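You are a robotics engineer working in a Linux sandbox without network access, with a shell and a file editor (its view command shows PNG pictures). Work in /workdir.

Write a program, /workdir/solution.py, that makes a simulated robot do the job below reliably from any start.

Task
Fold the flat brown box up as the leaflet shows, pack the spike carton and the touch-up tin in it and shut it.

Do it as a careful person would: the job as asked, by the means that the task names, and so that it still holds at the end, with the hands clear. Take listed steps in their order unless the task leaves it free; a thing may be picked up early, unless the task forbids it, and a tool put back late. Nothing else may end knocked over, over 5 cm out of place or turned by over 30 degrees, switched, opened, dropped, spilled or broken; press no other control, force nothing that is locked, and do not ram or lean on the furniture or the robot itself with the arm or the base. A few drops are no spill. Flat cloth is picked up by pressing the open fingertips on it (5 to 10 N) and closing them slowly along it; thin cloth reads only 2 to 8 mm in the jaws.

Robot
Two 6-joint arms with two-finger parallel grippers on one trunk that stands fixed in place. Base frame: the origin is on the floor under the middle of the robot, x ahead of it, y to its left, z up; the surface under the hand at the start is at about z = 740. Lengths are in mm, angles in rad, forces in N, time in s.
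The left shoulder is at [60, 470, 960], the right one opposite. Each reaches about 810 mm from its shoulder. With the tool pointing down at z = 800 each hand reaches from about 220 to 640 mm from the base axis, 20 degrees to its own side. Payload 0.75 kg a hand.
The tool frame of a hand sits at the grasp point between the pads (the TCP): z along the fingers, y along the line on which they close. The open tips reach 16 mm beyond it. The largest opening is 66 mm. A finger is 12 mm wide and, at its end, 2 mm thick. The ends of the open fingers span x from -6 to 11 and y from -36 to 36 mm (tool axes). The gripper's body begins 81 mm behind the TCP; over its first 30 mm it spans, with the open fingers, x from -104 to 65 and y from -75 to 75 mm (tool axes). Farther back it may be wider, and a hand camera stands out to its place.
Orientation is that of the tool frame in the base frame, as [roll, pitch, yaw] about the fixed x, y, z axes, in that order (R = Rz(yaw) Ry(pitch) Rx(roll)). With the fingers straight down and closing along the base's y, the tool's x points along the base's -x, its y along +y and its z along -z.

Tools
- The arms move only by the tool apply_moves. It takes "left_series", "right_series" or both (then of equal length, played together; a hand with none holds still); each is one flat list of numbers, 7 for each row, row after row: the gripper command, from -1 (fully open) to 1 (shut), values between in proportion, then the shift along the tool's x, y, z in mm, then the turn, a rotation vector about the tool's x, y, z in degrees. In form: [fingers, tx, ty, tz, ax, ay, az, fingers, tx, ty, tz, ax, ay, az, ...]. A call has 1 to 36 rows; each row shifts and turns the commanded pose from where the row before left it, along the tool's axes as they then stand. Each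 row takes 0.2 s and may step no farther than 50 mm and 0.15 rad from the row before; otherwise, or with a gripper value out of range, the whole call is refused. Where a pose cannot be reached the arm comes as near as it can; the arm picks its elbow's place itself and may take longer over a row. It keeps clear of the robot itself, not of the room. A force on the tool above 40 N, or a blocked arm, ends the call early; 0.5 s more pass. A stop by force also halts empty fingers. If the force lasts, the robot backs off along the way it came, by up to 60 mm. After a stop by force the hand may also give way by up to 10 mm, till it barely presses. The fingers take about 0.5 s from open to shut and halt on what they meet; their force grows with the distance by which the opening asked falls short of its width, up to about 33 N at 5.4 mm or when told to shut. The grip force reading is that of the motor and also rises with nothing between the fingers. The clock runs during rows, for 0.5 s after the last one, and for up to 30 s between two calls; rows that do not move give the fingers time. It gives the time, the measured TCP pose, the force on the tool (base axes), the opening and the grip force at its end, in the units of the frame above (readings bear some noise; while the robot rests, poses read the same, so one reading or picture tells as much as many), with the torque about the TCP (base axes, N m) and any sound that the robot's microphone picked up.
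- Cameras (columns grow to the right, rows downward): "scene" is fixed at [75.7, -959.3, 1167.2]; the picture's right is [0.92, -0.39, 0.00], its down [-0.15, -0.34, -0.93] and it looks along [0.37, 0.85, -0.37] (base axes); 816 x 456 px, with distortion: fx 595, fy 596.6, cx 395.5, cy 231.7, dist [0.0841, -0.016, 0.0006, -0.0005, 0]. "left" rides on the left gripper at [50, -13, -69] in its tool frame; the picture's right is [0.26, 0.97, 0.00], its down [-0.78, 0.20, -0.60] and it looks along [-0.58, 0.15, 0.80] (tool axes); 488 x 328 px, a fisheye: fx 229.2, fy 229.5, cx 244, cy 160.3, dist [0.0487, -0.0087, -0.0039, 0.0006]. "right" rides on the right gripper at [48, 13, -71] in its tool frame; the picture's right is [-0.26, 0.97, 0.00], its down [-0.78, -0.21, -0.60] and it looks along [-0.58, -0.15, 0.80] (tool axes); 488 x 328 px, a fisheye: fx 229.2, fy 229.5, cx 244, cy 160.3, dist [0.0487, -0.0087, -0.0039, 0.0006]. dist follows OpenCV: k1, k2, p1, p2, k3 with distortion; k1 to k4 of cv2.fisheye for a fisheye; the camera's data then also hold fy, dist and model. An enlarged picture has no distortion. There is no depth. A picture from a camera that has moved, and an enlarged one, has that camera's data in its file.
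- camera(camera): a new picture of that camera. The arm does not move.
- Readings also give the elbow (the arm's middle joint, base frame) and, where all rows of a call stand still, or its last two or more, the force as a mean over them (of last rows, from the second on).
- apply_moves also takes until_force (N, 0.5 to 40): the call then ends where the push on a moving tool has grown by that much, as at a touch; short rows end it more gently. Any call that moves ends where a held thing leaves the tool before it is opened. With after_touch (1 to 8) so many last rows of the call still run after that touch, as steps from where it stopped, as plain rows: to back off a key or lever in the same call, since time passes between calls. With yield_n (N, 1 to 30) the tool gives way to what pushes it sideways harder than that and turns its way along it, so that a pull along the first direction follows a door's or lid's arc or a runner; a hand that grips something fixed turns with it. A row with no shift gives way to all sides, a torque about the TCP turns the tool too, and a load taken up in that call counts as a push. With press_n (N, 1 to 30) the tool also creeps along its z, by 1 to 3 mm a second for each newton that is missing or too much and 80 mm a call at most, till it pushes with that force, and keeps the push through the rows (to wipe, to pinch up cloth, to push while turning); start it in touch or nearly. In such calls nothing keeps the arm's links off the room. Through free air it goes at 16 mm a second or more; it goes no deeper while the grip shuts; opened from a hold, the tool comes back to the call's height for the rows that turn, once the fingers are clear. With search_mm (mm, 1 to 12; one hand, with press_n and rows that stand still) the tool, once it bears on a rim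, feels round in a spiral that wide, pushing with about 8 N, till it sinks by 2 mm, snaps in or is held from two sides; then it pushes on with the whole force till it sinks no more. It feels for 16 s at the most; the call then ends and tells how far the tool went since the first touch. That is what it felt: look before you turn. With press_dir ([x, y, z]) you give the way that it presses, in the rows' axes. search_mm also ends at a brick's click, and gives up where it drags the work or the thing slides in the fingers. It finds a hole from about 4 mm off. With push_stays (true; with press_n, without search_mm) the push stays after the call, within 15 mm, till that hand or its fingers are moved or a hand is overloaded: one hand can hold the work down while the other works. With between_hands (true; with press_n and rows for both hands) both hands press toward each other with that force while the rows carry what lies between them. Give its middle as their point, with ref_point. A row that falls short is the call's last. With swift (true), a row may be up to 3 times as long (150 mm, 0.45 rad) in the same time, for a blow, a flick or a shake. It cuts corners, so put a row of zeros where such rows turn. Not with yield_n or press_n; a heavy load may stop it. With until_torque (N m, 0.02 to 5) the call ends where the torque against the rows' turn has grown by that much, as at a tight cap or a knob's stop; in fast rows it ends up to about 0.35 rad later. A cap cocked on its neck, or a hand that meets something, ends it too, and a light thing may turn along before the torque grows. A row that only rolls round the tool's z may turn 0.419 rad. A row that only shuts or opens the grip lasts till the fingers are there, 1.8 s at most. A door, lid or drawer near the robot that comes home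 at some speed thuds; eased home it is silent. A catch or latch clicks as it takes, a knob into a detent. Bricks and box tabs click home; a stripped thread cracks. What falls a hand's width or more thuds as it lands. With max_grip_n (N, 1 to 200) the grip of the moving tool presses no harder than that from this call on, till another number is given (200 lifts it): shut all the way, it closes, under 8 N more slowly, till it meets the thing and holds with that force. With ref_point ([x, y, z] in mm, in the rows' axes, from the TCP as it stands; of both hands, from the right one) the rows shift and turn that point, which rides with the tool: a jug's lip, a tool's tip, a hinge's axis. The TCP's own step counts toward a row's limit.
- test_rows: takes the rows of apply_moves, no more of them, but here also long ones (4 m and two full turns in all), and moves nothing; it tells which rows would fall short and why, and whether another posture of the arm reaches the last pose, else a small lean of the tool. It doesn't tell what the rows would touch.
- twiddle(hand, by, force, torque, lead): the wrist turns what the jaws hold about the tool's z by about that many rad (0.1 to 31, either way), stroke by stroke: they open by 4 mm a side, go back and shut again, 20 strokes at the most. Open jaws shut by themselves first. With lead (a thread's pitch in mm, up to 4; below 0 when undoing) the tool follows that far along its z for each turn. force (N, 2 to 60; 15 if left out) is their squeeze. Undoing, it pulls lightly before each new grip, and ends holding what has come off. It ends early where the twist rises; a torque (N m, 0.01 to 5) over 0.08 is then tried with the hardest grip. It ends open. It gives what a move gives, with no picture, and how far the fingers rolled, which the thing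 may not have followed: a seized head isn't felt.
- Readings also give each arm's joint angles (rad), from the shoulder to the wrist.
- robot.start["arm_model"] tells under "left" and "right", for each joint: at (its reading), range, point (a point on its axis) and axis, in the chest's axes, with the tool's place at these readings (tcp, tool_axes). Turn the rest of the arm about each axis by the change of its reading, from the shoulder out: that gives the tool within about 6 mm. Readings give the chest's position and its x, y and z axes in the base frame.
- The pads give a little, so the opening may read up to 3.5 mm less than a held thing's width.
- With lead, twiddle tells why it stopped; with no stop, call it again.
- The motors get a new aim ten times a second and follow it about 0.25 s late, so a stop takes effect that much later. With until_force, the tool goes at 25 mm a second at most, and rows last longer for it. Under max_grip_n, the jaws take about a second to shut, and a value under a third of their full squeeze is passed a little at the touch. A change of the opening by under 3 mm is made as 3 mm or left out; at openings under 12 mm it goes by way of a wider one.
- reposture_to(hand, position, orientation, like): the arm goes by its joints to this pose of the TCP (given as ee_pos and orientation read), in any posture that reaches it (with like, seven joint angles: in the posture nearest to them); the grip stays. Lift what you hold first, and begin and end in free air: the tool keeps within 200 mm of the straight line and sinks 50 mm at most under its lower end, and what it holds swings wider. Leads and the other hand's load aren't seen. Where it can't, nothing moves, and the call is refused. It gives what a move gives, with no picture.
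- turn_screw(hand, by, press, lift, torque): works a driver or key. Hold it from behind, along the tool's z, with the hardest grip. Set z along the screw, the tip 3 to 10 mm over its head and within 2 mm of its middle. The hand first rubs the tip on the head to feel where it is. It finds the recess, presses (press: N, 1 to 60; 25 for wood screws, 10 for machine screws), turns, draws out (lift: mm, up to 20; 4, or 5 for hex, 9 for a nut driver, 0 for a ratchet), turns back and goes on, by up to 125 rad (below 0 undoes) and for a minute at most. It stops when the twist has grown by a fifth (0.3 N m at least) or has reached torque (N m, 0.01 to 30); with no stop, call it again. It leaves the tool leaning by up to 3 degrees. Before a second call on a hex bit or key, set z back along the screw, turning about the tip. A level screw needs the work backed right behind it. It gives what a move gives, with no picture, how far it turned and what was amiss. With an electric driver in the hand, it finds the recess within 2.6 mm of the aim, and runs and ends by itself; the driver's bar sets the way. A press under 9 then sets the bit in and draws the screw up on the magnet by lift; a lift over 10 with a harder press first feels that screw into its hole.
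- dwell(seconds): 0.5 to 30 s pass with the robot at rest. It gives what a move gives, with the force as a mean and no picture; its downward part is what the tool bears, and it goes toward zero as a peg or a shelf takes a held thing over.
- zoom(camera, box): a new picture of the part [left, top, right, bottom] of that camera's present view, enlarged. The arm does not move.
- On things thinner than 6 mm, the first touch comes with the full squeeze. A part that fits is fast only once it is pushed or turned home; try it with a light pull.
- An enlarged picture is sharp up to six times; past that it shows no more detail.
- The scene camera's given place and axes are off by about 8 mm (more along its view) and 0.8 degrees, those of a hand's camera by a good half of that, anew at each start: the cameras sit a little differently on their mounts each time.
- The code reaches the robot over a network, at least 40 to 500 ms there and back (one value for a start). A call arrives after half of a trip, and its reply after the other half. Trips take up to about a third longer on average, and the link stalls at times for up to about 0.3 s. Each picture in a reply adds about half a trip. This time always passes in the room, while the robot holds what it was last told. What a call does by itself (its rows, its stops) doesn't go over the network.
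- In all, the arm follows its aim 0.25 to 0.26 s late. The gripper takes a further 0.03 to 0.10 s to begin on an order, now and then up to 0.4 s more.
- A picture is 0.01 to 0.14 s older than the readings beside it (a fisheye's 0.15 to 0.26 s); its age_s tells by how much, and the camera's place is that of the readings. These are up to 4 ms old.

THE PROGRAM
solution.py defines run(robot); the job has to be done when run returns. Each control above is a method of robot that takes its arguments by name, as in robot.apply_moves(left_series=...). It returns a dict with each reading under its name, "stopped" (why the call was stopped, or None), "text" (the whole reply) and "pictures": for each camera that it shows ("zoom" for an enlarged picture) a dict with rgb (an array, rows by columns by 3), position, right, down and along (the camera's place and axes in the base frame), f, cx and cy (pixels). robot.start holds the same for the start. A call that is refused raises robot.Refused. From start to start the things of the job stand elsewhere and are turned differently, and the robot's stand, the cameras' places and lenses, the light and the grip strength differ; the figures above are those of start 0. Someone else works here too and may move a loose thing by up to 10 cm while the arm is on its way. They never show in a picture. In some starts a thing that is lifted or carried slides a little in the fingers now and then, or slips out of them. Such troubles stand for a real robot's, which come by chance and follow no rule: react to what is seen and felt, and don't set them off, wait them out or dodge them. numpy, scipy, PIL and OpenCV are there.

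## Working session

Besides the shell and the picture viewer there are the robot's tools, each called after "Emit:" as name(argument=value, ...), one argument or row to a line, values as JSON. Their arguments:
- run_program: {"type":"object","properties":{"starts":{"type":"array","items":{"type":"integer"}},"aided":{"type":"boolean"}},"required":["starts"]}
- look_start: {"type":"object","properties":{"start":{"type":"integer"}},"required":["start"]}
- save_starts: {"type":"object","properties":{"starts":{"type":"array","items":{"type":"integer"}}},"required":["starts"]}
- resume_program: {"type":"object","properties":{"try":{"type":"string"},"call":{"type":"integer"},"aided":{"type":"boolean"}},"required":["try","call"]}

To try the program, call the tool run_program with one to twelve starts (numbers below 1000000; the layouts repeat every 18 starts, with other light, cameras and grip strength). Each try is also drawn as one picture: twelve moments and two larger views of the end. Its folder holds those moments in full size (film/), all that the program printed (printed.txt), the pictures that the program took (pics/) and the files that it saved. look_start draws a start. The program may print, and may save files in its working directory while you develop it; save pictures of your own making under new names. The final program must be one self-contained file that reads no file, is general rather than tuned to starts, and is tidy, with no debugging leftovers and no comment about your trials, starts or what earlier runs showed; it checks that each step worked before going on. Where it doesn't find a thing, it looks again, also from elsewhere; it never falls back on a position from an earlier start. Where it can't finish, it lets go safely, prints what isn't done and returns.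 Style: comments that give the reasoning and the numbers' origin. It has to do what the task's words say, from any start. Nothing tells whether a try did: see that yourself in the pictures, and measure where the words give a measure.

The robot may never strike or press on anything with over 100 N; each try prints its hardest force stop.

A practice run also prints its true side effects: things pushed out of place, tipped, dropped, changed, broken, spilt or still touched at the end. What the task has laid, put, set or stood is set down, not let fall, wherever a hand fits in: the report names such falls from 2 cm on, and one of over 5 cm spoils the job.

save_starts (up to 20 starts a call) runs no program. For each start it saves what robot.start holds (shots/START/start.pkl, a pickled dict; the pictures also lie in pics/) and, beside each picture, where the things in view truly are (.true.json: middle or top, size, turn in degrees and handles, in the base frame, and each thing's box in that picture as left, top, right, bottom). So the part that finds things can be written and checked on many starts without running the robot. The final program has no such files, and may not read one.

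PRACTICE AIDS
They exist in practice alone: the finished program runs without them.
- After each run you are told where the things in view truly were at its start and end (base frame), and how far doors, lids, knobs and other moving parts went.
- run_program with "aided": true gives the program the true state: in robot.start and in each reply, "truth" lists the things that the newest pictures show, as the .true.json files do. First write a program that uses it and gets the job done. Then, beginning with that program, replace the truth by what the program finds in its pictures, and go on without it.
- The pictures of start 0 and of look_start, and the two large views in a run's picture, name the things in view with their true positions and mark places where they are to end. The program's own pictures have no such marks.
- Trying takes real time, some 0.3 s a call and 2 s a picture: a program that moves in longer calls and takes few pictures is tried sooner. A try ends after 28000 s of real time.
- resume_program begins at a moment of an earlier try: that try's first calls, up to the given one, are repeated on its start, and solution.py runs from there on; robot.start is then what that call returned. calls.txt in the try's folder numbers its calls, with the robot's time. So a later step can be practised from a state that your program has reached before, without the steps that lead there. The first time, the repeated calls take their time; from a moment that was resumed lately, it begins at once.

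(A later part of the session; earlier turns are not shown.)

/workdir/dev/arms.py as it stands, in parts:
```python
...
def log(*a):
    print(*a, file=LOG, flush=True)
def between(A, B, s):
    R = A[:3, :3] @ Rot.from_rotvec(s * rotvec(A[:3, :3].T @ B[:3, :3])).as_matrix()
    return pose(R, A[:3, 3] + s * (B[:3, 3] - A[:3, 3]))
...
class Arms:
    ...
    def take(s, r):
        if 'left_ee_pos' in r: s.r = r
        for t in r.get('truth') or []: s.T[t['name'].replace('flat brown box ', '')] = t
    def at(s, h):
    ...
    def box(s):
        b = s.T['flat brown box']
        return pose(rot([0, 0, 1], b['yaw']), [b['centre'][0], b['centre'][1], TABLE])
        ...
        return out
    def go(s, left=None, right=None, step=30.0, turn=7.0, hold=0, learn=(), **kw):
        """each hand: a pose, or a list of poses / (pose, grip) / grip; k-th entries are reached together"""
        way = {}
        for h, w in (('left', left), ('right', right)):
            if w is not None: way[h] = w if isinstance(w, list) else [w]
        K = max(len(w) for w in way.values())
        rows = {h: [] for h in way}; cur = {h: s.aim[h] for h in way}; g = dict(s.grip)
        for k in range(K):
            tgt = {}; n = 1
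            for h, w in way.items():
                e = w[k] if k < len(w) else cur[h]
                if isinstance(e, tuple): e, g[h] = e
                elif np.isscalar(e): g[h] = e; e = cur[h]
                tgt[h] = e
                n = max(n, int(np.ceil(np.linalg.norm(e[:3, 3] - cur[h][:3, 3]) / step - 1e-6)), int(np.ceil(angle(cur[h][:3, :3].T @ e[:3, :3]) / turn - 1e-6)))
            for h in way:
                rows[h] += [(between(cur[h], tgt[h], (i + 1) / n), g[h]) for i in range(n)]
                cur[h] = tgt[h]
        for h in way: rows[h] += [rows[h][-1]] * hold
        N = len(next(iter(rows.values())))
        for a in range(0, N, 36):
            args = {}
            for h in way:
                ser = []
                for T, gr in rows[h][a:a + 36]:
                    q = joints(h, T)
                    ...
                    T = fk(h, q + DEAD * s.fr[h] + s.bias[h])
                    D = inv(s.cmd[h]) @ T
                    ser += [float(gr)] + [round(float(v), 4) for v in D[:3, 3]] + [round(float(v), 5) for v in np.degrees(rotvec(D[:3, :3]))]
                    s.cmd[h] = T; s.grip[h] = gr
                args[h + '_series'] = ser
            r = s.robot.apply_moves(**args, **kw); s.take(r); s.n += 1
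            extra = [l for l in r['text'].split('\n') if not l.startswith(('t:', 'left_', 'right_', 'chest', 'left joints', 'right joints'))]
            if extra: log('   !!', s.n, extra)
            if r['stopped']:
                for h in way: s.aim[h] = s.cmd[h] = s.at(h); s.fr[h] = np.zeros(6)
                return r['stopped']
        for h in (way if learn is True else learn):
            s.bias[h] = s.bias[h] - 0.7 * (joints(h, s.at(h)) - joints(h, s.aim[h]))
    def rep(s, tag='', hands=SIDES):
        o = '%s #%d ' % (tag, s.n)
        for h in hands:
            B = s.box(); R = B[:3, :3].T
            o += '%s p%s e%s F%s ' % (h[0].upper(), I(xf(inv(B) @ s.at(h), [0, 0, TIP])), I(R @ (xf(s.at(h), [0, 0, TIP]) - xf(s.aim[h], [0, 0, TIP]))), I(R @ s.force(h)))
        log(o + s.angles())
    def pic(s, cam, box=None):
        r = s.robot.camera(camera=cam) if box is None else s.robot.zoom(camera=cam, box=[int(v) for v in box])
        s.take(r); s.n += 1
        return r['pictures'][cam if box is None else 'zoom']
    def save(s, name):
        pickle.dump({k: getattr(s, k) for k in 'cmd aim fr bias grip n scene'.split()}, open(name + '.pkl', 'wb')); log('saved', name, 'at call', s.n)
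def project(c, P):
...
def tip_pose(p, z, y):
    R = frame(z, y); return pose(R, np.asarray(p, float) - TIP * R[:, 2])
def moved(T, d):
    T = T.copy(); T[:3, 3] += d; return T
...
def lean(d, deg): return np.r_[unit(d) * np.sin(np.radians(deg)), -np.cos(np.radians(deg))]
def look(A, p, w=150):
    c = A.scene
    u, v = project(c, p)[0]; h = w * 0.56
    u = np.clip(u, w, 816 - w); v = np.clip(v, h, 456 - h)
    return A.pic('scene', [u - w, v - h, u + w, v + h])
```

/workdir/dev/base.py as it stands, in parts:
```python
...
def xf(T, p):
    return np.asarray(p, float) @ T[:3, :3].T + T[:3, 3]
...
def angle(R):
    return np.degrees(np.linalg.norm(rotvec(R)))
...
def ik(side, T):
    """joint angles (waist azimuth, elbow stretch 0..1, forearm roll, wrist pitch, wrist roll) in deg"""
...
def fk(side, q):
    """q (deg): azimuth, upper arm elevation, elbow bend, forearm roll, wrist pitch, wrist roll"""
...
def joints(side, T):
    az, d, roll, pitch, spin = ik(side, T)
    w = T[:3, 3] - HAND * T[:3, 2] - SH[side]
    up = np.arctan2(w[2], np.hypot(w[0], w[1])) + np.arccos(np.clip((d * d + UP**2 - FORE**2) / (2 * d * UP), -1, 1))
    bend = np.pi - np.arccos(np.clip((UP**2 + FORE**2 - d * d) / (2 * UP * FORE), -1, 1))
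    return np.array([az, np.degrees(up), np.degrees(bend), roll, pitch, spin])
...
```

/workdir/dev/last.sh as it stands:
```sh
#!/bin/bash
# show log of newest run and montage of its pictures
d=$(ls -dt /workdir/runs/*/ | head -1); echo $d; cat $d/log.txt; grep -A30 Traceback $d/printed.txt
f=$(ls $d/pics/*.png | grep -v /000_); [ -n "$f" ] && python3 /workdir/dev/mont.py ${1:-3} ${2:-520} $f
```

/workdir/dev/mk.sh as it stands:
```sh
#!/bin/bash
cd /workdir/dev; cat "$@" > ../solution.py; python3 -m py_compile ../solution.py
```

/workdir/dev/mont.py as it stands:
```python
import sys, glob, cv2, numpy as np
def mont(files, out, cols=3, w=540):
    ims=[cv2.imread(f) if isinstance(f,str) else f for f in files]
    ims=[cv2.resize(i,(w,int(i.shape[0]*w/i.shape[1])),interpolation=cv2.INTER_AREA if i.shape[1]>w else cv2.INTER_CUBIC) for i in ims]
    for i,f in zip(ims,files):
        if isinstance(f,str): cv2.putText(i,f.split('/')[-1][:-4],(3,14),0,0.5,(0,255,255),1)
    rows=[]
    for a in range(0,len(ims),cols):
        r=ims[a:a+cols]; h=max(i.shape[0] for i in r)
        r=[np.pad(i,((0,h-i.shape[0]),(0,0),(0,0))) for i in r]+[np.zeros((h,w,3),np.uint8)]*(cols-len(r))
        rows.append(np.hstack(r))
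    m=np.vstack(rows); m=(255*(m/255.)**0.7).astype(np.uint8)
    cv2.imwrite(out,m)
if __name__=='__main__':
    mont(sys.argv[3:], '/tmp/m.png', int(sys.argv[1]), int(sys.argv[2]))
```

Emit:
run_program(
  starts=[4],
  aided=true,
)

```text
start 4: the program crashed; ended at 3 s after 2 calls; force stops 0; side effects: none; picture: runs/007_start4/film.png
truly, at the start (base frame, mm): flat brown box middle [428.0, -48.0, 741.0], turned 39.0 degrees; spike carton middle [625.0, 221.0, 750.0], turned 93.0 degrees; flat brown box inside top [427.0, -47.0, 743.0], turned 39.0 degrees; touch-up tin middle [354.0, 295.0, 750.0], turned -46.0 degrees; flat brown box right lid wing middle [374.0, 183.0, 741.0], turned to 0.0 degrees (shut 90.0, open 0.0); flat brown box right back ear middle [449.0, 106.0, 741.0], turned to 0.0 degrees (shut 90.0, open 0.0); flat brown box left back ear middle [273.0, -35.0, 741.0], turned to 0.0 degrees (shut 90.0, open 0.0); flat brown box lid middle [296.0, 116.0, 741.0], turned to 0.0 degrees (shut 90.0, open 0.0); flat brown box left side middle [340.0, -119.0, 741.0], turned to -0.0 degrees (shut 90.0, open 0.0); flat brown box lid flap middle [234.0, 193.0, 741.0], turned to 0.0 degrees (shut 90.0, open 0.0); flat brown box back wall middle [360.0, 36.0, 741.0], turned to -0.0 degrees (shut 90.0, open 0.0); flat brown box left lid wing middle [214.0, 55.0, 741.0], turned to 0.0 degrees (shut 90.0, open 0.0); flat brown box left front ear middle [407.0, -203.0, 741.0], turned to -0.0 degrees (shut 90.0, open 0.0); flat brown box right side middle [516.0, 22.0, 741.0], turned to -0.0 degrees (shut 90.0, open 0.0); flat brown box front wall middle [496.0, -133.0, 741.0], turned to -0.0 degrees (shut 90.0, open 0.0); flat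 brown box wall top middle [515.0, -156.0, 741.0], turned to -0.0 degrees (shut 90.0, open 0.0)
truly, at the end (base frame, mm): flat brown box middle [428.0, -48.0, 741.0], turned 39.0 degrees; spike carton middle [625.0, 221.0, 750.0], turned 93.0 degrees; flat brown box inside top [427.0, -47.0, 743.0], turned 39.0 degrees; touch-up tin middle [354.0, 295.0, 750.0], turned -46.0 degrees; flat brown box back wall middle [360.0, 36.0, 741.0], turned to -0.0 degrees (shut 90.0, open 0.0); flat brown box right back ear middle [449.0, 106.0, 741.0], turned to 0.0 degrees (shut 90.0, open 0.0); flat brown box left side middle [340.0, -119.0, 741.0], turned to -0.0 degrees (shut 90.0, open 0.0); flat brown box right side middle [516.0, 22.0, 741.0], turned to -0.0 degrees (shut 90.0, open 0.0); flat brown box lid middle [296.0, 116.0, 741.0], turned to 0.0 degrees (shut 90.0, open 0.0); flat brown box right lid wing middle [374.0, 183.0, 741.0], turned to 0.0 degrees (shut 90.0, open 0.0); flat brown box left front ear middle [407.0, -203.0, 741.0], turned to -0.0 degrees (shut 90.0, open 0.0); flat brown box left back ear middle [273.0, -35.0, 741.0], turned to 0.0 degrees (shut 90.0, open 0.0); flat brown box left lid wing middle [214.0, 55.0, 741.0], turned to 0.0 degrees (shut 90.0, open 0.0); flat brown box front wall middle [496.0, -133.0, 741.0], turned to -0.0 degrees (shut 90.0, open 0.0); flat brown box right front ear middle [584.0, -62.0, 741.0], turned to -0.0 degrees (shut 90.0, open 0.0); flat brown box wall top middle [515.0, -156.0, 741.0], turned to -0.0 degrees (shut 90.0, open 0.0)
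truly, parts that move: flat brown box right lid wing turns from 90 (shut) to 0 (open) degrees: 0 at the start, 0 to 0 on the way, 0 at the end; flat brown box right back ear turns from 90 (shut) to 0 (open) degrees: 0 at the start, 0 to 0 on the way, 0 at the end; flat brown box left back ear turns from 90 (shut) to 0 (open) degrees: 0 at the start, 0 to 0 on the way, 0 at the end; flat brown box lid turns from 90 (shut) to 0 (open) degrees: 0 at the start, 0 to 0 on the way, 0 at the end; flat brown box left side turns from 90 (shut) to 0 (open) degrees: -0 at the start, -0 to -0 on the way, -0 at the end; flat brown box lid flap turns from 90 (shut) to 0 (open) degrees: 0 at the start, 0 to 0 on the way, 0 at the end; flat brown box back wall turns from 90 (shut) to 0 (open) degrees: -0 at the start, -0 to -0 on the way, -0 at the end; flat brown box left lid wing turns from 90 (shut) to 0 (open) degrees: 0 at the start, 0 to 0 on the way, 0 at the end
Traceback (most recent call last):
  File "solution.py", line 178, in run
    A.go(left=H(25), right=L(-155, 25), learn=True); A.rep('above')
    ~~~~^^^^^^^^^^^^^^^^^^^^^^^^^^^^^^^^^^^^^^^^^^^
  File "solution.py", line 125, in go
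    r = s.robot.apply_moves(**args, **kw); s.take(r); s.n += 1
Refused: row 1 steps farther than a row can; nothing moved
```

```bash
cd /workdir/dev; ./last.sh 3 520
```

```text
/workdir/runs/007_start4/
[-53.3 488.7   2.3  25.9  -4.2] [  57.6  277.1 -155.8   36.5  -97.7]
   !! 1 ["right hand out of reach, approached as far as the arm can: row 9 (row 9: the arm can't take that pose from this posture; short by 17.0 mm and 0.07 rad)"]
above #1 L p(49,90,72) e(29,35,32) F(0,6,1) R p(-127,17,116) e(6,27,51) F(0,1,2) box(428,-48,741) y39 t0 
Traceback (most recent call last):
  File "solution.py", line 178, in run
    A.go(left=H(25), right=L(-155, 25), learn=True); A.rep('above')
    ~~~~^^^^^^^^^^^^^^^^^^^^^^^^^^^^^^^^^^^^^^^^^^^
  File "solution.py", line 125, in go
    r = s.robot.apply_moves(**args, **kw); s.take(r); s.n += 1
Refused: row 1 steps farther than a row can; nothing moved
```

View /tmp/m.png

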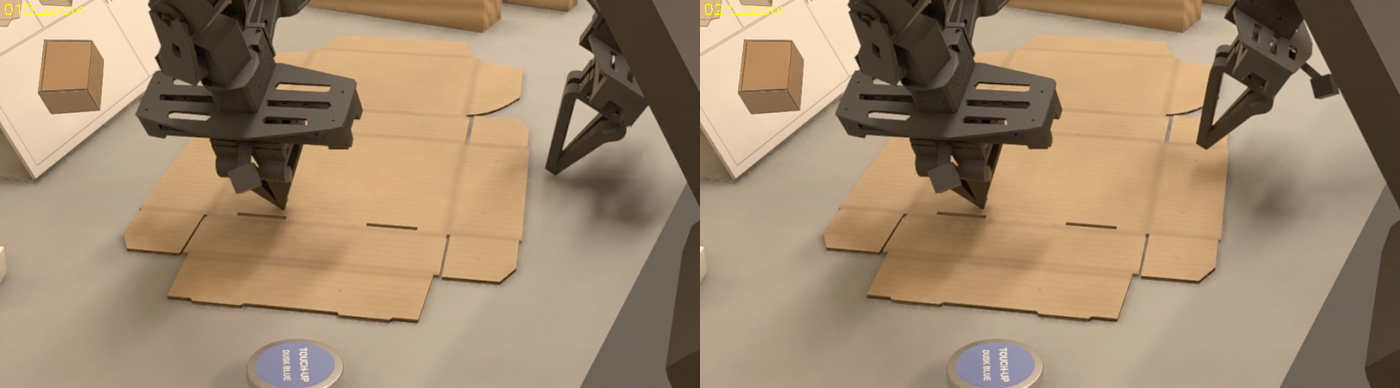

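```bash
cd /workdir/dev; sed -i "s/if r\['stopped'\]:/if r['stopped'] or 'out of reach' in r['text']:/; s/return r\['stopped'\]/return r['stopped'] or 'reach'/" arms.py
cat > e4.py <<'E'
def run(robot):
    A = Arms(robot); B = A.box()
    def P(p, z, y): return B @ tip_pose(p, z, y)
    H = lambda h: P([-10, -50, h], lean([0.3, 1], 15), [-1, 0, 0])
    zr = lean([-1, 0], 45)
    def L(x, h):
        T = P([x, 30, h], zr, [0, 0, 1]); return moved(T, 33 * T[:3, 1])
    log(ik('left', H(3)), ik('right', L(150, 0)))
    A.go(left=H(40), right=L(155, 40), learn=True); A.rep('above')
    A.go(left=H(25), right=L(155, 25), learn=True); A.rep('above')
    for h in (12, 8, 4, 0):
        A.go(left=H(h), right=L(152, h)); A.rep('h%d' % h)
    A.go(left=H(-5)); A.rep('press')
    B = A.box()
    look(A, xf(B, [100, 0, 30]))
    for x in (146, 140, 134, 128, 122, 116):
        A.go(right=L(x, -1)); A.rep('x%d' % x, ['right'])
    look(A, xf(B, [100, 0, 30])); A.pic('right')
    A.save('s1')
E
./mk.sh base.py arms.py e4.py
```

```text
(no output)
```

Emit:
run_program(
  starts=[3],
  aided=true,
)

```text
start 3: the program ran to its end; ended at 15 s after 16 calls; force stops 0; side effects: kit box is still touched; picture: runs/008_start3/film.png
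truly, at the start (base frame, mm): flat brown box middle [442.0, 9.0, 742.0], turned -164.0 degrees; spike carton middle [620.0, 271.0, 750.0], turned 24.0 degrees; flat brown box inside top [442.0, 8.0, 743.0], turned -164.0 degrees; touch-up tin middle [347.0, 264.0, 750.0], turned 120.0 degrees; flat brown box right side middle [333.0, -23.0, 742.0], turned to -0.0 degrees (shut 90.0, open 0.0); flat brown box right front ear middle [303.0, 81.0, 742.0], turned to -0.0 degrees (shut 90.0, open 0.0); flat brown box right back ear middle [364.0, -126.0, 742.0], turned to -0.0 degrees (shut 90.0, open 0.0); flat brown box inner wall middle [395.0, 170.0, 742.0], turned to 0.0 degrees (shut 90.0, open 0.0); flat brown box wall top middle [403.0, 142.0, 742.0], turned to -0.0 degrees (shut 90.0, open 0.0); flat brown box front wall middle [411.0, 113.0, 742.0], turned to 0.0 degrees (shut 90.0, open 0.0); flat brown box back wall middle [473.0, -94.0, 742.0], turned to -0.1 degrees (shut 90.0, open 0.0); flat brown box right lid wing middle [404.0, -225.0, 741.0], turned to -0.0 degrees (shut 90.0, open 0.0); flat brown box left front ear middle [520.0, 144.0, 742.0], turned to -0.0 degrees (shut 90.0, open 0.0); flat brown box left side middle [551.0, 41.0, 742.0], turned to -0.0 degrees (shut 90.0, open 0.0); flat brown box lid middle [502.0, -193.0, 741.0], turned to 0.1 degrees (shut 90.0, open 0.0); flat brown box left back ear middle [581.0, -62.0, 742.0], turned to -0.0 degrees (shut 90.0, open 0.0)
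truly, at the end (base frame, mm): flat brown box middle [448.0, 2.0, 741.0], turned -164.0 degrees; spike carton middle [620.0, 271.0, 750.0], turned 24.0 degrees; flat brown box inside top [449.0, 1.0, 743.0], turned -164.0 degrees; touch-up tin middle [347.0, 264.0, 750.0], turned 120.0 degrees; flat brown box front wall middle [419.0, 107.0, 742.0], turned to 0.0 degrees (shut 90.0, open 0.0); flat brown box wall top middle [411.0, 135.0, 742.0], turned to -0.0 degrees (shut 90.0, open 0.0); flat brown box right side middle [339.0, -28.0, 742.0], turned to 0.1 degrees (shut 90.0, open 0.0); flat brown box inner wall middle [403.0, 164.0, 742.0], turned to -0.0 degrees (shut 90.0, open 0.0); flat brown box left side middle [557.0, 33.0, 742.0], turned to 0.1 degrees (shut 90.0, open 0.0); flat brown box left front ear middle [528.0, 136.0, 742.0], turned to 0.0 degrees (shut 90.0, open 0.0); flat brown box right back ear middle [368.0, -132.0, 742.0], turned to 0.0 degrees (shut 90.0, open 0.0); flat brown box right front ear middle [311.0, 76.0, 742.0], turned to 0.1 degrees (shut 90.0, open 0.0); flat brown box back wall middle [477.0, -102.0, 742.0], turned to 0.0 degrees (shut 90.0, open 0.0); flat brown box left back ear middle [586.0, -71.0, 742.0], turned to 0.0 degrees (shut 90.0, open 0.0); flat brown box right lid wing middle [407.0, -232.0, 742.0], turned to 0.0 degrees (shut 90.0, open 0.0); flat brown box lid middle [505.0, -201.0, 742.0], turned to -0.0 degrees (shut 90.0, open 0.0)
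truly, parts that move: flat brown box right side turns from 90 (shut) to 0 (open) degrees: -0 at the start, -0 to 0.1 on the way, 0.1 at the end; flat brown box right front ear turns from 90 (shut) to 0 (open) degrees: -0 at the start, -0 to 0.1 on the way, 0.1 at the end; flat brown box right back ear turns from 90 (shut) to 0 (open) degrees: -0 at the start, -0 to -0 on the way, 0 at the end; flat brown box inner wall turns from 90 (shut) to 0 (open) degrees: 0 at the start, 0 to 0 on the way, -0 at the end; flat brown box wall top turns from 90 (shut) to 0 (open) degrees: -0 at the start, -0 to -0 on the way, -0 at the end; flat brown box front wall turns from 90 (shut) to 0 (open) degrees: 0 at the start, 0 to 0 on the way, 0 at the end; flat brown box back wall turns from 90 (shut) to 0 (open) degrees: -0.1 at the start, -0.1 to -0 on the way, 0 at the end; flat brown box right lid wing turns from 90 (shut) to 0 (open) degrees: -0 at the start, -0 to -0 on the way, 0 at the end
```

```bash
cd /workdir/dev; ./last.sh 3 520
```

```text
/workdir/runs/008_start3/
[-43.1 518.5 -14.8  48.3  40.4] [  71.9  394.9  -84.    36.1 -141.2]
   !! 1 ['right hand out of reach, approached as far as the arm can: row 11 (row 11: joint 6 at its end (1 is at the shoulder); short by 3.0 mm and 0.017 rad)']
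above #1 L p(-7,-91,74) e(0,0,0) F(2,-5,1) R p(134,19,100) e(0,0,0) F(0,-1,3) box(442,9,742) y-164 t0 
   !! 2 ['right hand out of reach, approached as far as the arm can: row 1 (row 1: joint 6 at its end (1 is at the shoulder); short by 22.0 mm and 0.07 rad)']
above #2 L p(-6,-75,56) e(0,0,0) F(3,-5,1) R p(135,20,97) e(0,0,0) F(0,1,1) box(442,9,742) y-164 t0 
   !! 3 ['right hand out of reach, approached as far as the arm can: row 1 (row 1: joint 6 at its end (1 is at the shoulder); short by 26.0 mm and 0.07 rad)']
h12 #3 L p(-7,-64,39) e(0,0,0) F(3,-6,2) R p(135,21,95) e(0,0,0) F(1,2,1) box(442,9,742) y-164 t0 
   !! 4 ['right hand out of reach, approached as far as the arm can: row 1 (row 1: joint 6 at its end (1 is at the shoulder); short by 26.0 mm and 0.07 rad)']
h8 #4 L p(-8,-58,26) e(0,0,0) F(3,-5,1) R p(135,22,92) e(0,0,0) F(2,3,1) box(442,9,742) y-164 t0 
   !! 5 ['right hand out of reach, approached as far as the arm can: row 1 (row 1: joint 6 at its end (1 is at the shoulder); short by 26.0 mm and 0.07 rad)']
h4 #5 L p(-9,-53,16) e(0,0,0) F(4,-5,3) R p(136,23,91) e(0,0,0) F(3,4,2) box(442,9,742) y-164 t0 
   !! 6 ['right hand out of reach, approached as far as the arm can: row 1 (row 1: joint 6 at its end (1 is at the shoulder); short by 28.0 mm and 0.07 rad)']
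h0 #6 L p(-10,-49,10) e(0,0,0) F(4,-6,4) R p(136,22,88) e(0,0,0) F(4,6,1) box(442,9,741) y-164 t0 
press #7 L p(-12,-48,9) e(-5,9,14) F(7,-12,22) R p(139,15,88) e(0,0,0) F(3,5,1) box(447,3,741) y-164 t0 
   !! 9 ['right hand out of reach, approached as far as the arm can: row 1 (row 1: joint 6 at its end (1 is at the shoulder); short by 27.0 mm and 0.07 rad)']
x146 #9 R p(139,16,87) e(0,0,0) F(3,3,3) box(448,3,741) y-164 t0 
   !! 10 ['right hand out of reach, approached as far as the arm can: row 1 (row 1: joint 6 at its end (1 is at the shoulder); short by 29.0 mm and 0.07 rad)']
x140 #10 R p(138,16,85) e(0,0,0) F(3,4,2) box(448,3,741) y-164 t0 
   !! 11 ['right hand out of reach, approached as far as the arm can: row 1 (row 1: joint 6 at its end (1 is at the shoulder); short by 27.0 mm and 0.07 rad)']
x134 #11 R p(137,16,82) e(0,0,0) F(4,5,1) box(448,3,741) y-164 t0 
   !! 12 ['right hand out of reach, approached as far as the arm can: row 1 (row 1: joint 6 at its end (1 is at the shoulder); short by 25.0 mm and 0.07 rad)']
x128 #12 R p(135,16,80) e(0,0,0) F(2,6,2) box(448,2,741) y-164 t0 
   !! 13 ['right hand out of reach, approached as far as the arm can: row 1 (row 1: joint 6 at its end (1 is at the shoulder); short by 26.0 mm and 0.07 rad)']
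x122 #13 R p(132,18,78) e(0,0,0) F(3,4,1) box(448,2,741) y-164 t0 
   !! 14 ['right hand out of reach, approached as far as the arm can: row 1 (row 1: joint 6 at its end (1 is at the shoulder); short by 25.0 mm and 0.07 rad)']
x116 #14 R p(130,19,75) e(0,0,0) F(3,5,2) box(448,2,741) y-164 t0 
saved s1 at call 16
```

View /tmp/m.png

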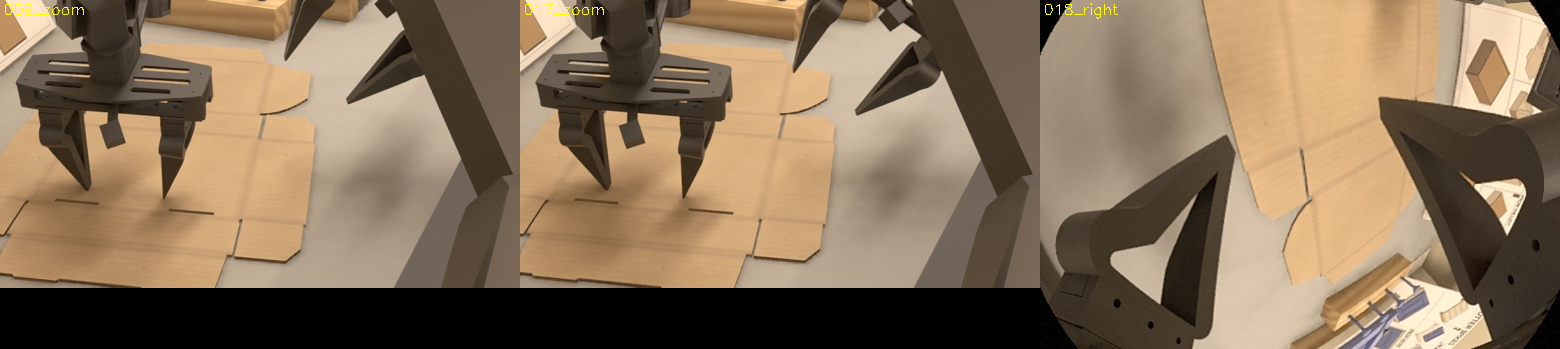

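```bash
cd /workdir/dev; python3 - <<'E'
s=open('arms.py').read()
s=s.replace("hold=0, learn=(), **kw):","hold=0, learn=(), swing=False, **kw):")
s=s.replace('''            for h in way:
                rows[h] += [(between(cur[h], tgt[h], (i + 1) / n), g[h]) for i in range(n)]
''','''            if swing:
                Q = {h: (joints(h, cur[h]), joints(h, tgt[h])) for h in way}
                at = lambda h, t: fk(h, Q[h][0] + t * (Q[h][1] - Q[h][0]))
                for h in way:
                    Ts = [at(h, t) for t in np.linspace(0, 1, 11)]
                    for a, b in zip(Ts, Ts[1:]):
                        n = max(n, int(np.ceil(10 * max(np.linalg.norm(a[:3, 3] - b[:3, 3]) / step, angle(a[:3, :3].T @ b[:3, :3]) / turn))))
            for h in way:
                rows[h] += [(at(h, (i + 1) / n) if swing else between(cur[h], tgt[h], (i + 1) / n), g[h]) for i in range(n)]
''')
s=s.replace("                return r['stopped'] or 'reach'","                if not r['stopped']: raise RuntimeError('reach')\n                return r['stopped']")
open('arms.py','w').write(s)
E
cat > dry.py <<'E'
"""dry run of solution.py on an ideal kinematic robot: python3 dry.py START [state.pkl]"""
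import sys, os, json, pickle, numpy as np
os.makedirs('/tmp/dry', exist_ok=True); os.chdir('/tmp/dry')
G = {}; exec(compile(open('/workdir/solution.py').read(), 'solution.py', 'exec'), G)
from scipy.spatial.transform import Rotation as Rot
class Fake:
    class Refused(Exception): pass
    def __init__(s, i, state):
        s.start = pickle.load(open(f'/workdir/shots/{i}/start.pkl', 'rb')); s.n = 0
        s.start['truth'] = sum((json.load(open(f'/workdir/shots/{i}/pics/000_{c}.true.json'))['things'] for c in ('scene', 'left', 'right')), [])
        s.T = {h: G['pose'](Rot.from_euler('xyz', s.start[h + '_orientation']).as_matrix(), s.start[h + '_ee_pos']) for h in G['SIDES']}
        if state:
            st = pickle.load(open(state, 'rb')); s.T = dict(st['cmd']); s.start['truth'] = list(st['T'].values()); s.start.update(s.read())
    def read(s):
        r = dict(s.start); r['text'] = ''; r['stopped'] = None
        for h, T in s.T.items(): r[h + '_ee_pos'] = T[:3, 3].copy(); r[h + '_orientation'] = Rot.from_matrix(T[:3, :3]).as_euler('xyz')
        return r
    def apply_moves(s, left_series=None, right_series=None, **kw):
        s.n += 1
        for h, ser in (('left', left_series), ('right', right_series)):
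            if ser is None: continue
            bad = None
            for k, row in enumerate(np.reshape(ser, (-1, 7))):
                q0 = G['joints'](h, s.T[h])
                s.T[h] = s.T[h] @ G['pose'](Rot.from_rotvec(np.radians(row[4:])).as_matrix(), row[1:4])
                q = G['joints'](h, s.T[h]); d = G['ik'](h, s.T[h])[1]
                if np.linalg.norm(row[1:4]) > 50 or np.linalg.norm(row[4:]) > 8.59: bad = ('long row', k, row)
                if d > 598 or q[4] < 12 or q[4] > 122 or abs(q[3]) > 170 or abs(q[5]) > 170 or abs(q - q0).max() > 30: bad = ('limit', k, q.round(), round(d))
            if bad: print('call', s.n, h, *bad)
        return s.read()
    def camera(s, camera): return dict(pictures={camera: s.start['pictures'][camera]}, text='')
    def zoom(s, camera, box): return dict(pictures={'zoom': s.start['pictures'][camera]}, text='')
    def dwell(s, seconds): return s.read()
G['run'](Fake(int(sys.argv[1]), sys.argv[2] if len(sys.argv) > 2 else None)); print('dry ok'); print(open('log.txt').readline())
E
sed -i "s/'cmd aim fr bias grip n scene'/'cmd aim fr bias grip n scene T'/; s/s.T\[t\['name'\].replace('flat brown box ', '')\] = t/s.T[t['name'].replace('flat brown box ', '')] = t/" arms.py
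sed -i "s/A.go(left=H(40), right=L(155, 40), learn=True)/A.go(left=H(100), right=L(155, 100), swing=True); A.go(left=H(40), right=L(155, 40), learn=True)/; s/T = P(\[x, 30, h\], zr, \[0, 0, 1\]); return moved(T, 33 \* T\[:3, 1\])/T = P([x, 30, h], zr, [0, 0, -1]); return moved(T, -33 * T[:3, 1])/" e4.py; ./mk.sh base.py arms.py e4.py; python3 dry.py 3
```

```text
dry ok
[-43.1 518.5 -14.8  48.3  40.4] [ 71.9 394.9 -84.   36.1  38.8]
```

Emit:
run_program(
  starts=[3],
  aided=true,
)

```text
start 3: the program ran to its end; ended at 18 s after 17 calls; force stops 0; side effects: kit box is still touched; kit box right side is still touched; picture: runs/009_start3/film.png
truly, at the start (base frame, mm): flat brown box middle [442.0, 9.0, 742.0], turned -164.0 degrees; spike carton middle [620.0, 271.0, 750.0], turned 24.0 degrees; flat brown box inside top [442.0, 8.0, 743.0], turned -164.0 degrees; touch-up tin middle [347.0, 264.0, 750.0], turned 120.0 degrees; flat brown box right side middle [333.0, -23.0, 742.0], turned to -0.0 degrees (shut 90.0, open 0.0); flat brown box right front ear middle [303.0, 81.0, 742.0], turned to -0.0 degrees (shut 90.0, open 0.0); flat brown box right back ear middle [364.0, -126.0, 742.0], turned to -0.0 degrees (shut 90.0, open 0.0); flat brown box inner wall middle [395.0, 170.0, 742.0], turned to 0.0 degrees (shut 90.0, open 0.0); flat brown box wall top middle [403.0, 142.0, 742.0], turned to -0.0 degrees (shut 90.0, open 0.0); flat brown box front wall middle [411.0, 113.0, 742.0], turned to 0.0 degrees (shut 90.0, open 0.0); flat brown box back wall middle [473.0, -94.0, 742.0], turned to -0.1 degrees (shut 90.0, open 0.0); flat brown box right lid wing middle [404.0, -225.0, 741.0], turned to -0.0 degrees (shut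 90.0, open 0.0); flat brown box left front ear middle [520.0, 144.0, 742.0], turned to -0.0 degrees (shut 90.0, open 0.0); flat brown box left side middle [551.0, 41.0, 742.0], turned to -0.0 degrees (shut 90.0, open 0.0); flat brown box lid middle [502.0, -193.0, 741.0], turned to 0.1 degrees (shut 90.0, open 0.0); flat brown box left back ear middle [581.0, -62.0, 742.0], turned to -0.0 degrees (shut 90.0, open 0.0)
truly, at the end (base frame, mm): flat brown box middle [464.0, 3.0, 741.0], turned -156.0 degrees; spike carton middle [620.0, 271.0, 750.0], turned 24.0 degrees; flat brown box inside top [465.0, 2.0, 743.0], turned -156.0 degrees; touch-up tin middle [347.0, 264.0, 750.0], turned 120.0 degrees; flat brown box right side middle [361.0, -43.0, 742.0], turned to 0.0 degrees (shut 90.0, open 0.0); flat brown box front wall middle [421.0, 102.0, 742.0], turned to 0.0 degrees (shut 90.0, open 0.0); flat brown box wall top middle [409.0, 129.0, 742.0], turned to -0.0 degrees (shut 90.0, open 0.0); flat brown box right back ear middle [404.0, -141.0, 742.0], turned to 0.2 degrees (shut 90.0, open 0.0); flat brown box inner wall middle [397.0, 156.0, 742.0], turned to -0.0 degrees (shut 90.0, open 0.0); flat brown box left front ear middle [524.0, 147.0, 742.0], turned to 0.0 degrees (shut 90.0, open 0.0); flat brown box right front ear middle [318.0, 56.0, 742.0], turned to 0.1 degrees (shut 90.0, open 0.0); flat brown box left side middle [568.0, 49.0, 742.0], turned to 0.2 degrees (shut 90.0, open 0.0); flat brown box back wall middle [508.0, -96.0, 742.0], turned to 0.0 degrees (shut 90.0, open 0.0); flat brown box left back ear middle [611.0, -50.0, 742.0], turned to 0.0 degrees (shut 90.0, open 0.0); flat brown box right lid wing middle [457.0, -235.0, 742.0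], turned to 0.1 degrees (shut 90.0, open 0.0); flat brown box lid middle [550.0, -190.0, 742.0], turned to -0.0 degrees (shut 90.0, open 0.0)
truly, parts that move: flat brown box right side turns from 90 (shut) to 0 (open) degrees: -0 at the start, -0 to 0.1 on the way, 0 at the end; flat brown box right front ear turns from 90 (shut) to 0 (open) degrees: -0 at the start, -0 to 0.1 on the way, 0.1 at the end; flat brown box right back ear turns from 90 (shut) to 0 (open) degrees: -0 at the start, -0 to 0.2 on the way, 0.2 at the end; flat brown box inner wall turns from 90 (shut) to 0 (open) degrees: 0 at the start, 0 to 0 on the way, -0 at the end; flat brown box wall top turns from 90 (shut) to 0 (open) degrees: -0 at the start, -0 to -0 on the way, -0 at the end; flat brown box front wall turns from 90 (shut) to 0 (open) degrees: 0 at the start, 0 to 0 on the way, 0 at the end; flat brown box back wall turns from 90 (shut) to 0 (open) degrees: -0.1 at the start, -0.1 to 0 on the way, 0 at the end; flat brown box right lid wing turns from 90 (shut) to 0 (open) degrees: -0 at the start, -0 to 0.1 on the way, 0.1 at the end
```

```bash
cd /workdir/dev; ./last.sh 3 520
```

```text
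/workdir/runs/009_start3/
[-43.1 518.5 -14.8  48.3  40.4] [ 71.9 394.9 -84.   36.1  38.8]
above #2 L p(-10,-52,38) e(0,-2,-2) F(0,1,2) R p(133,28,65) e(2,-2,1) F(-1,-1,2) box(442,9,742) y-164 t0 
above #3 L p(-10,-49,24) e(0,1,-1) F(0,1,2) R p(133,29,48) e(1,-1,0) F(2,3,1) box(442,9,742) y-164 t0 
h12 #4 L p(-9,-50,12) e(1,0,0) F(-1,2,1) R p(127,32,36) e(-2,2,1) F(3,4,2) box(442,9,742) y-164 t0 
h8 #5 L p(-9,-50,9) e(1,0,1) F(3,-4,7) R p(127,32,33) e(-2,2,1) F(3,5,3) box(442,9,741) y-164 t0 
h4 #6 L p(-9,-50,9) e(0,0,5) F(4,-9,12) R p(127,31,29) e(-3,2,2) F(2,3,3) box(443,9,741) y-164 t0 
h0 #7 L p(-10,-50,9) e(-1,2,9) F(5,-9,17) R p(128,30,25) e(-2,2,1) F(5,5,6) box(444,7,741) y-164 t0 
press #8 L p(-10,-50,9) e(-3,6,14) F(1,-3,10) R p(130,26,25) e(-2,2,1) F(4,4,6) box(447,4,741) y-164 t0 
x146 #10 R p(129,22,25) e(5,-6,2) F(11,6,13) box(448,3,741) y-164 t0 
x140 #11 R p(125,20,25) e(8,-8,2) F(12,6,13) box(448,3,741) y-164 t0 
x134 #12 R p(120,19,25) e(9,-10,2) F(11,5,10) box(448,3,741) y-164 t0 
x128 #13 R p(117,13,25) e(5,-8,3) F(9,5,7) box(454,2,741) y-161 t0 
x122 #14 R p(118,6,25) e(6,-9,3) F(11,4,8) box(459,2,741) y-159 t0 
x116 #15 R p(118,-2,25) e(7,-11,3) F(11,3,9) box(464,3,741) y-156 t0 
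saved s1 at call 17
```

View /tmp/m.png

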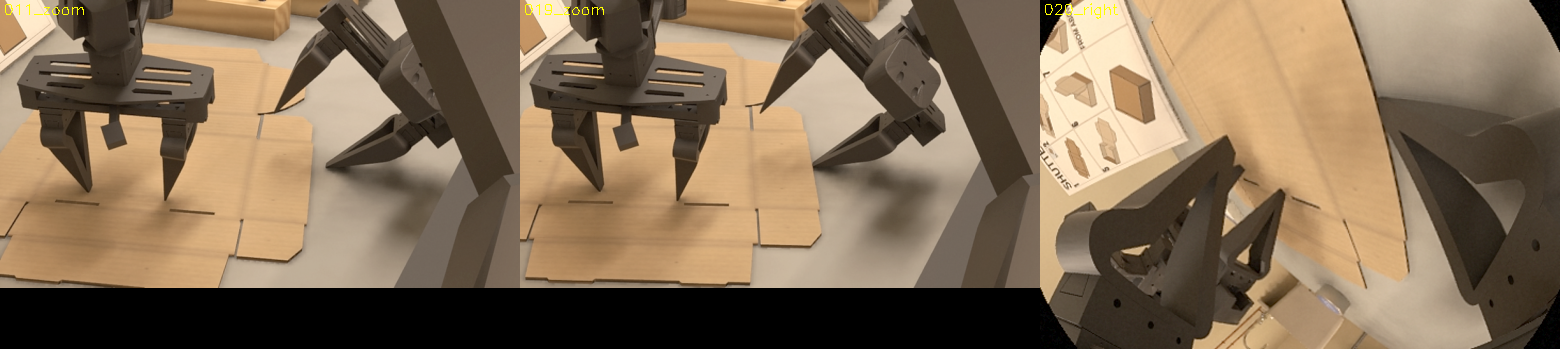

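```bash
cd /workdir/dev; cp ../runs/009_start3/s1.pkl /workdir/dev/s1.pkl; cat > e5.py <<'E'
def run(robot):
    A = Arms(robot, '/workdir/dev/s1.pkl'); B = A.box(); Rb = B[:3, :3]
    T0 = A.aim['right']; A.rep('start')
    for dx, dz in ((0, 4), (-1, 8), (-3, 13), (-6, 19), (-12, 24), (-22, 26), (-32, 28)):
        A.go(right=moved(T0, Rb @ [dx, 0, dz])); A.rep('%d %d' % (dx, dz))
        if dz in (13, 28): look(A, xf(B, [100, 0, 30]))
    A.save('s2')
E
./mk.sh base.py arms.py e5.py; python3 dry.py 3 /workdir/dev/s1.pkl
```

```text
dry ok
start #17 L p(3,-62,-7) e(2,1,-2) F(0,0,0) R p(109,11,18) e(-2,2,-4) F(-1,0,0) box(464,3,741) y-156 t0 
```

Emit:
resume_program(
  try="009_start3",
  call=17,
  aided=true,
)

```text
start 3: the program ran to its end; ended at 25 s after 9 calls; force stops 0; side effects: kit box is still touched; picture: runs/010_start3/film.png
truly, at the start (base frame, mm): flat brown box middle [442.0, 9.0, 742.0], turned -164.0 degrees; spike carton middle [620.0, 271.0, 750.0], turned 24.0 degrees; flat brown box inside top [442.0, 8.0, 743.0], turned -164.0 degrees; touch-up tin middle [347.0, 264.0, 750.0], turned 120.0 degrees; flat brown box right side middle [333.0, -23.0, 742.0], turned to -0.0 degrees (shut 90.0, open 0.0); flat brown box right front ear middle [303.0, 81.0, 742.0], turned to -0.0 degrees (shut 90.0, open 0.0); flat brown box right back ear middle [364.0, -126.0, 742.0], turned to -0.0 degrees (shut 90.0, open 0.0); flat brown box inner wall middle [395.0, 170.0, 742.0], turned to 0.0 degrees (shut 90.0, open 0.0); flat brown box wall top middle [403.0, 142.0, 742.0], turned to -0.0 degrees (shut 90.0, open 0.0); flat brown box front wall middle [411.0, 113.0, 742.0], turned to 0.0 degrees (shut 90.0, open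 0.0); flat brown box back wall middle [473.0, -94.0, 742.0], turned to -0.1 degrees (shut 90.0, open 0.0); flat brown box right lid wing middle [404.0, -225.0, 741.0], turned to -0.0 degrees (shut 90.0, open 0.0); flat brown box left front ear middle [520.0, 144.0, 742.0], turned to -0.0 degrees (shut 90.0, open 0.0); flat brown box left side middle [551.0, 41.0, 742.0], turned to -0.0 degrees (shut 90.0, open 0.0); flat brown box lid middle [502.0, -193.0, 741.0], turned to 0.1 degrees (shut 90.0, open 0.0); flat brown box left back ear middle [581.0, -62.0, 742.0], turned to -0.0 degrees (shut 90.0, open 0.0)
truly, at the end (base frame, mm): flat brown box middle [465.0, 3.0, 741.0], turned -156.0 degrees; spike carton middle [620.0, 271.0, 750.0], turned 24.0 degrees; flat brown box inside top [466.0, 1.0, 743.0], turned -156.0 degrees; touch-up tin middle [347.0, 264.0, 750.0], turned 120.0 degrees; flat brown box front wall middle [421.0, 102.0, 742.0], turned to 0.0 degrees (shut 90.0, open 0.0); flat brown box right side middle [362.0, -43.0, 742.0], turned to 0.0 degrees (shut 90.0, open 0.0); flat brown box wall top middle [409.0, 129.0, 742.0], turned to -0.0 degrees (shut 90.0, open 0.0); flat brown box inner wall middle [397.0, 156.0, 742.0], turned to -0.0 degrees (shut 90.0, open 0.0); flat brown box right back ear middle [406.0, -141.0, 742.0], turned to 0.2 degrees (shut 90.0, open 0.0); flat brown box left front ear middle [524.0, 147.0, 742.0], turned to 0.0 degrees (shut 90.0, open 0.0); flat brown box left side middle [568.0, 49.0, 742.0], turned to 0.2 degrees (shut 90.0, open 0.0); flat brown box right front ear middle [318.0, 55.0, 742.0], turned to 0.1 degrees (shut 90.0, open 0.0); flat brown box back wall middle [509.0, -96.0, 741.0], turned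 to 0.0 degrees (shut 90.0, open 0.0); flat brown box left back ear middle [612.0, -49.0, 742.0], turned to 0.0 degrees (shut 90.0, open 0.0); flat brown box right lid wing middle [459.0, -235.0, 742.0], turned to 0.1 degrees (shut 90.0, open 0.0); flat brown box lid middle [551.0, -190.0, 742.0], turned to -0.0 degrees (shut 90.0, open 0.0)
truly, parts that move: flat brown box right side turns from 90 (shut) to 0 (open) degrees: -0 at the start, -0 to 0.1 on the way, 0 at the end; flat brown box right front ear turns from 90 (shut) to 0 (open) degrees: -0 at the start, -0 to 0.1 on the way, 0.1 at the end; flat brown box right back ear turns from 90 (shut) to 0 (open) degrees: -0 at the start, -0 to 0.2 on the way, 0.2 at the end; flat brown box inner wall turns from 90 (shut) to 0 (open) degrees: 0 at the start, 0 to 0 on the way, -0 at the end; flat brown box wall top turns from 90 (shut) to 0 (open) degrees: -0 at the start, -0 to -0 on the way, -0 at the end; flat brown box front wall turns from 90 (shut) to 0 (open) degrees: 0 at the start, 0 to 0 on the way, 0 at the end; flat brown box back wall turns from 90 (shut) to 0 (open) degrees: -0.1 at the start, -0.1 to 0 on the way, 0 at the end; flat brown box right lid wing turns from 90 (shut) to 0 (open) degrees: -0 at the start, -0 to 0.1 on the way, 0.1 at the end
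```

```bash
cd /workdir/dev; ./last.sh 3 520
```

```text
/workdir/runs/010_start3/
start #17 L p(-9,-55,9) e(-10,8,14) F(-1,-1,13) R p(118,-1,25) e(6,-10,3) F(11,3,9) box(464,3,741) y-156 t0 
0 4 #18 L p(-9,-55,9) e(-10,8,14) F(-1,-2,13) R p(118,1,25) e(6,-8,-2) F(3,-2,1) box(465,3,741) y-156 t0 
-1 8 #19 L p(-9,-55,9) e(-10,8,14) F(0,-1,14) R p(118,3,25) e(7,-6,-6) F(5,1,-2) box(465,3,741) y-156 t0 
-3 13 #20 L p(-9,-55,9) e(-10,8,14) F(0,-3,15) R p(111,11,30) e(2,2,-6) F(0,1,-4) box(465,3,741) y-156 t0 
-6 19 #22 L p(-9,-55,9) e(-10,8,14) F(0,-2,15) R p(107,10,36) e(1,2,-5) F(1,0,-4) box(465,3,741) y-156 t0 
-12 24 #23 L p(-9,-55,9) e(-10,8,14) F(1,-1,15) R p(101,12,40) e(1,4,-6) F(0,0,-4) box(465,3,741) y-156 t0 
-22 26 #24 L p(-9,-55,9) e(-10,8,14) F(0,-2,15) R p(88,11,47) e(-2,3,-1) F(5,3,3) box(465,3,741) y-156 t0 
-32 28 #25 L p(-9,-55,9) e(-10,8,14) F(-1,-2,15) R p(79,10,49) e(-1,2,-1) F(5,3,3) box(465,3,741) y-156 t0 
saved s2 at call 26
```

```bash
cd /workdir/dev; cat > e6.py <<'E'
def run(robot):
    A = Arms(robot); first = True
    for tilt, over in ((10, 15), (25, 25), (45, 25), (10, 30)):
        B = A.box(); log('--- tilt', tilt, 'over', over)
        def P(p, z, y): return B @ tip_pose(p, z, y)
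        H = lambda h: P([-45, 0, h], lean([0.3, 1], 15), [-1, 0, 0])
        def L(x, h):
            T = P([x, 0, h], lean([-1, 0], tilt), [1, 0, 0]); return moved(T, -33 * T[:3, 1])
        A.go(left=(H(60), 1), right=L(152, 60), swing=True); A.go(left=H(20), right=L(152, 20), learn=True)
        A.go(left=[H(8), moved(H(-12), [-8, 8, 0])], right=[L(152, 15), L(152, 10)], step=5); A.rep('hold')
        B = A.box()
        A.go(right=[L(150, 6), L(150, -1)], step=4); A.rep('down', ['right'])
        A.go(right=L(140 - over, -1), step=4); A.rep('push')
        A.pic('right', [300, 60, 420, 150])
        for h in (5, 10, 16, 24):
            A.go(right=L(140 - over, h), step=2); A.rep('h%d' % h, ['right'])
        A.pic('right', [300, 60, 420, 150])
        A.go(right=[L(160, 24), L(160, 60)]); A.go(left=moved(A.aim['left'], [8, -8, 60]), step=10)
E
./mk.sh base.py arms.py e6.py; python3 dry.py 3
```

```text
dry ok
--- tilt 10 over 15
```

Emit:
run_program(
  starts=[3],
  aided=true,
)

```text
start 3: the program ran to its end; ended at 78 s after 52 calls; force stops 0; side effects: none; picture: runs/011_start3/film.png
truly, at the start (base frame, mm): flat brown box middle [442.0, 9.0, 742.0], turned -164.0 degrees; spike carton middle [620.0, 271.0, 750.0], turned 24.0 degrees; flat brown box inside top [442.0, 8.0, 743.0], turned -164.0 degrees; touch-up tin middle [347.0, 264.0, 750.0], turned 120.0 degrees; flat brown box right side middle [333.0, -23.0, 742.0], turned to -0.0 degrees (shut 90.0, open 0.0); flat brown box right front ear middle [303.0, 81.0, 742.0], turned to -0.0 degrees (shut 90.0, open 0.0); flat brown box right back ear middle [364.0, -126.0, 742.0], turned to -0.0 degrees (shut 90.0, open 0.0); flat brown box inner wall middle [395.0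, 170.0, 742.0], turned to 0.0 degrees (shut 90.0, open 0.0); flat brown box wall top middle [403.0, 142.0, 742.0], turned to -0.0 degrees (shut 90.0, open 0.0); flat brown box front wall middle [411.0, 113.0, 742.0], turned to 0.0 degrees (shut 90.0, open 0.0); flat brown box back wall middle [473.0, -94.0, 742.0], turned to -0.1 degrees (shut 90.0, open 0.0); flat brown box right lid wing middle [404.0, -225.0, 741.0], turned to -0.0 degrees (shut 90.0, open 0.0); flat brown box left front ear middle [520.0, 144.0, 742.0], turned to -0.0 degrees (shut 90.0, open 0.0); flat brown box left side middle [551.0, 41.0, 742.0], turned to -0.0 degrees (shut 90.0, open 0.0); flat brown box lid middle [502.0, -193.0, 741.0], turned to 0.1 degrees (shut 90.0, open 0.0); flat brown box left back ear middle [581.0, -62.0, 742.0], turned to -0.0 degrees (shut 90.0, open 0.0)
truly, at the end (base frame, mm): flat brown box middle [460.0, 29.0, 741.0], turned -164.0 degrees; spike carton middle [620.0, 271.0, 750.0], turned 24.0 degrees; flat brown box inside top [461.0, 27.0, 743.0], turned -164.0 degrees; touch-up tin middle [347.0, 264.0, 750.0], turned 120.0 degrees; flat brown box right side middle [351.0, -2.0, 742.0], turned to 0.3 degrees (shut 90.0, open 0.0); flat brown box left side middle [569.0, 61.0, 742.0], turned to 0.2 degrees (shut 90.0, open 0.0); flat brown box front wall middle [430.0, 133.0, 742.0], turned to 0.0 degrees (shut 90.0, open 0.0); flat brown box back wall middle [490.0, -75.0, 742.0], turned to 0.0 degrees (shut 90.0, open 0.0); flat brown box right back ear middle [381.0, -106.0, 742.0], turned to 0.2 degrees (shut 90.0, open 0.0); flat brown box right front ear middle [322.0, 101.0, 742.0], turned to 0.0 degrees (shut 90.0, open 0.0); flat brown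 box left front ear middle [539.0, 164.0, 742.0], turned to 0.0 degrees (shut 90.0, open 0.0); flat brown box left back ear middle [598.0, -43.0, 742.0], turned to 0.0 degrees (shut 90.0, open 0.0); flat brown box wall top middle [422.0, 162.0, 742.0], turned to 0.0 degrees (shut 90.0, open 0.0); flat brown box inner wall middle [414.0, 190.0, 742.0], turned to 0.0 degrees (shut 90.0, open 0.0); flat brown box lid middle [519.0, -174.0, 742.0], turned to -0.0 degrees (shut 90.0, open 0.0); flat brown box right lid wing middle [421.0, -206.0, 742.0], turned to 0.0 degrees (shut 90.0, open 0.0)
truly, parts that move: flat brown box right side turns from 90 (shut) to 0 (open) degrees: -0 at the start, -0 to 4.7 on the way, 0.3 at the end; flat brown box right front ear turns from 90 (shut) to 0 (open) degrees: -0 at the start, -0 to -0 on the way, 0 at the end; flat brown box right back ear turns from 90 (shut) to 0 (open) degrees: -0 at the start, -0 to 0.2 on the way, 0.2 at the end; flat brown box inner wall turns from 90 (shut) to 0 (open) degrees: 0 at the start, 0 to 0 on the way, 0 at the end; flat brown box wall top turns from 90 (shut) to 0 (open) degrees: -0 at the start, -0 to -0 on the way, 0 at the end; flat brown box front wall turns from 90 (shut) to 0 (open) degrees: 0 at the start, 0 to 0.1 on the way, 0 at the end; flat brown box back wall turns from 90 (shut) to 0 (open) degrees: -0.1 at the start, -0.1 to 0 on the way, 0 at the end; flat brown box right lid wing turns from 90 (shut) to 0 (open) degrees: -0 at the start, -0 to -0 on the way, 0 at the end
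```

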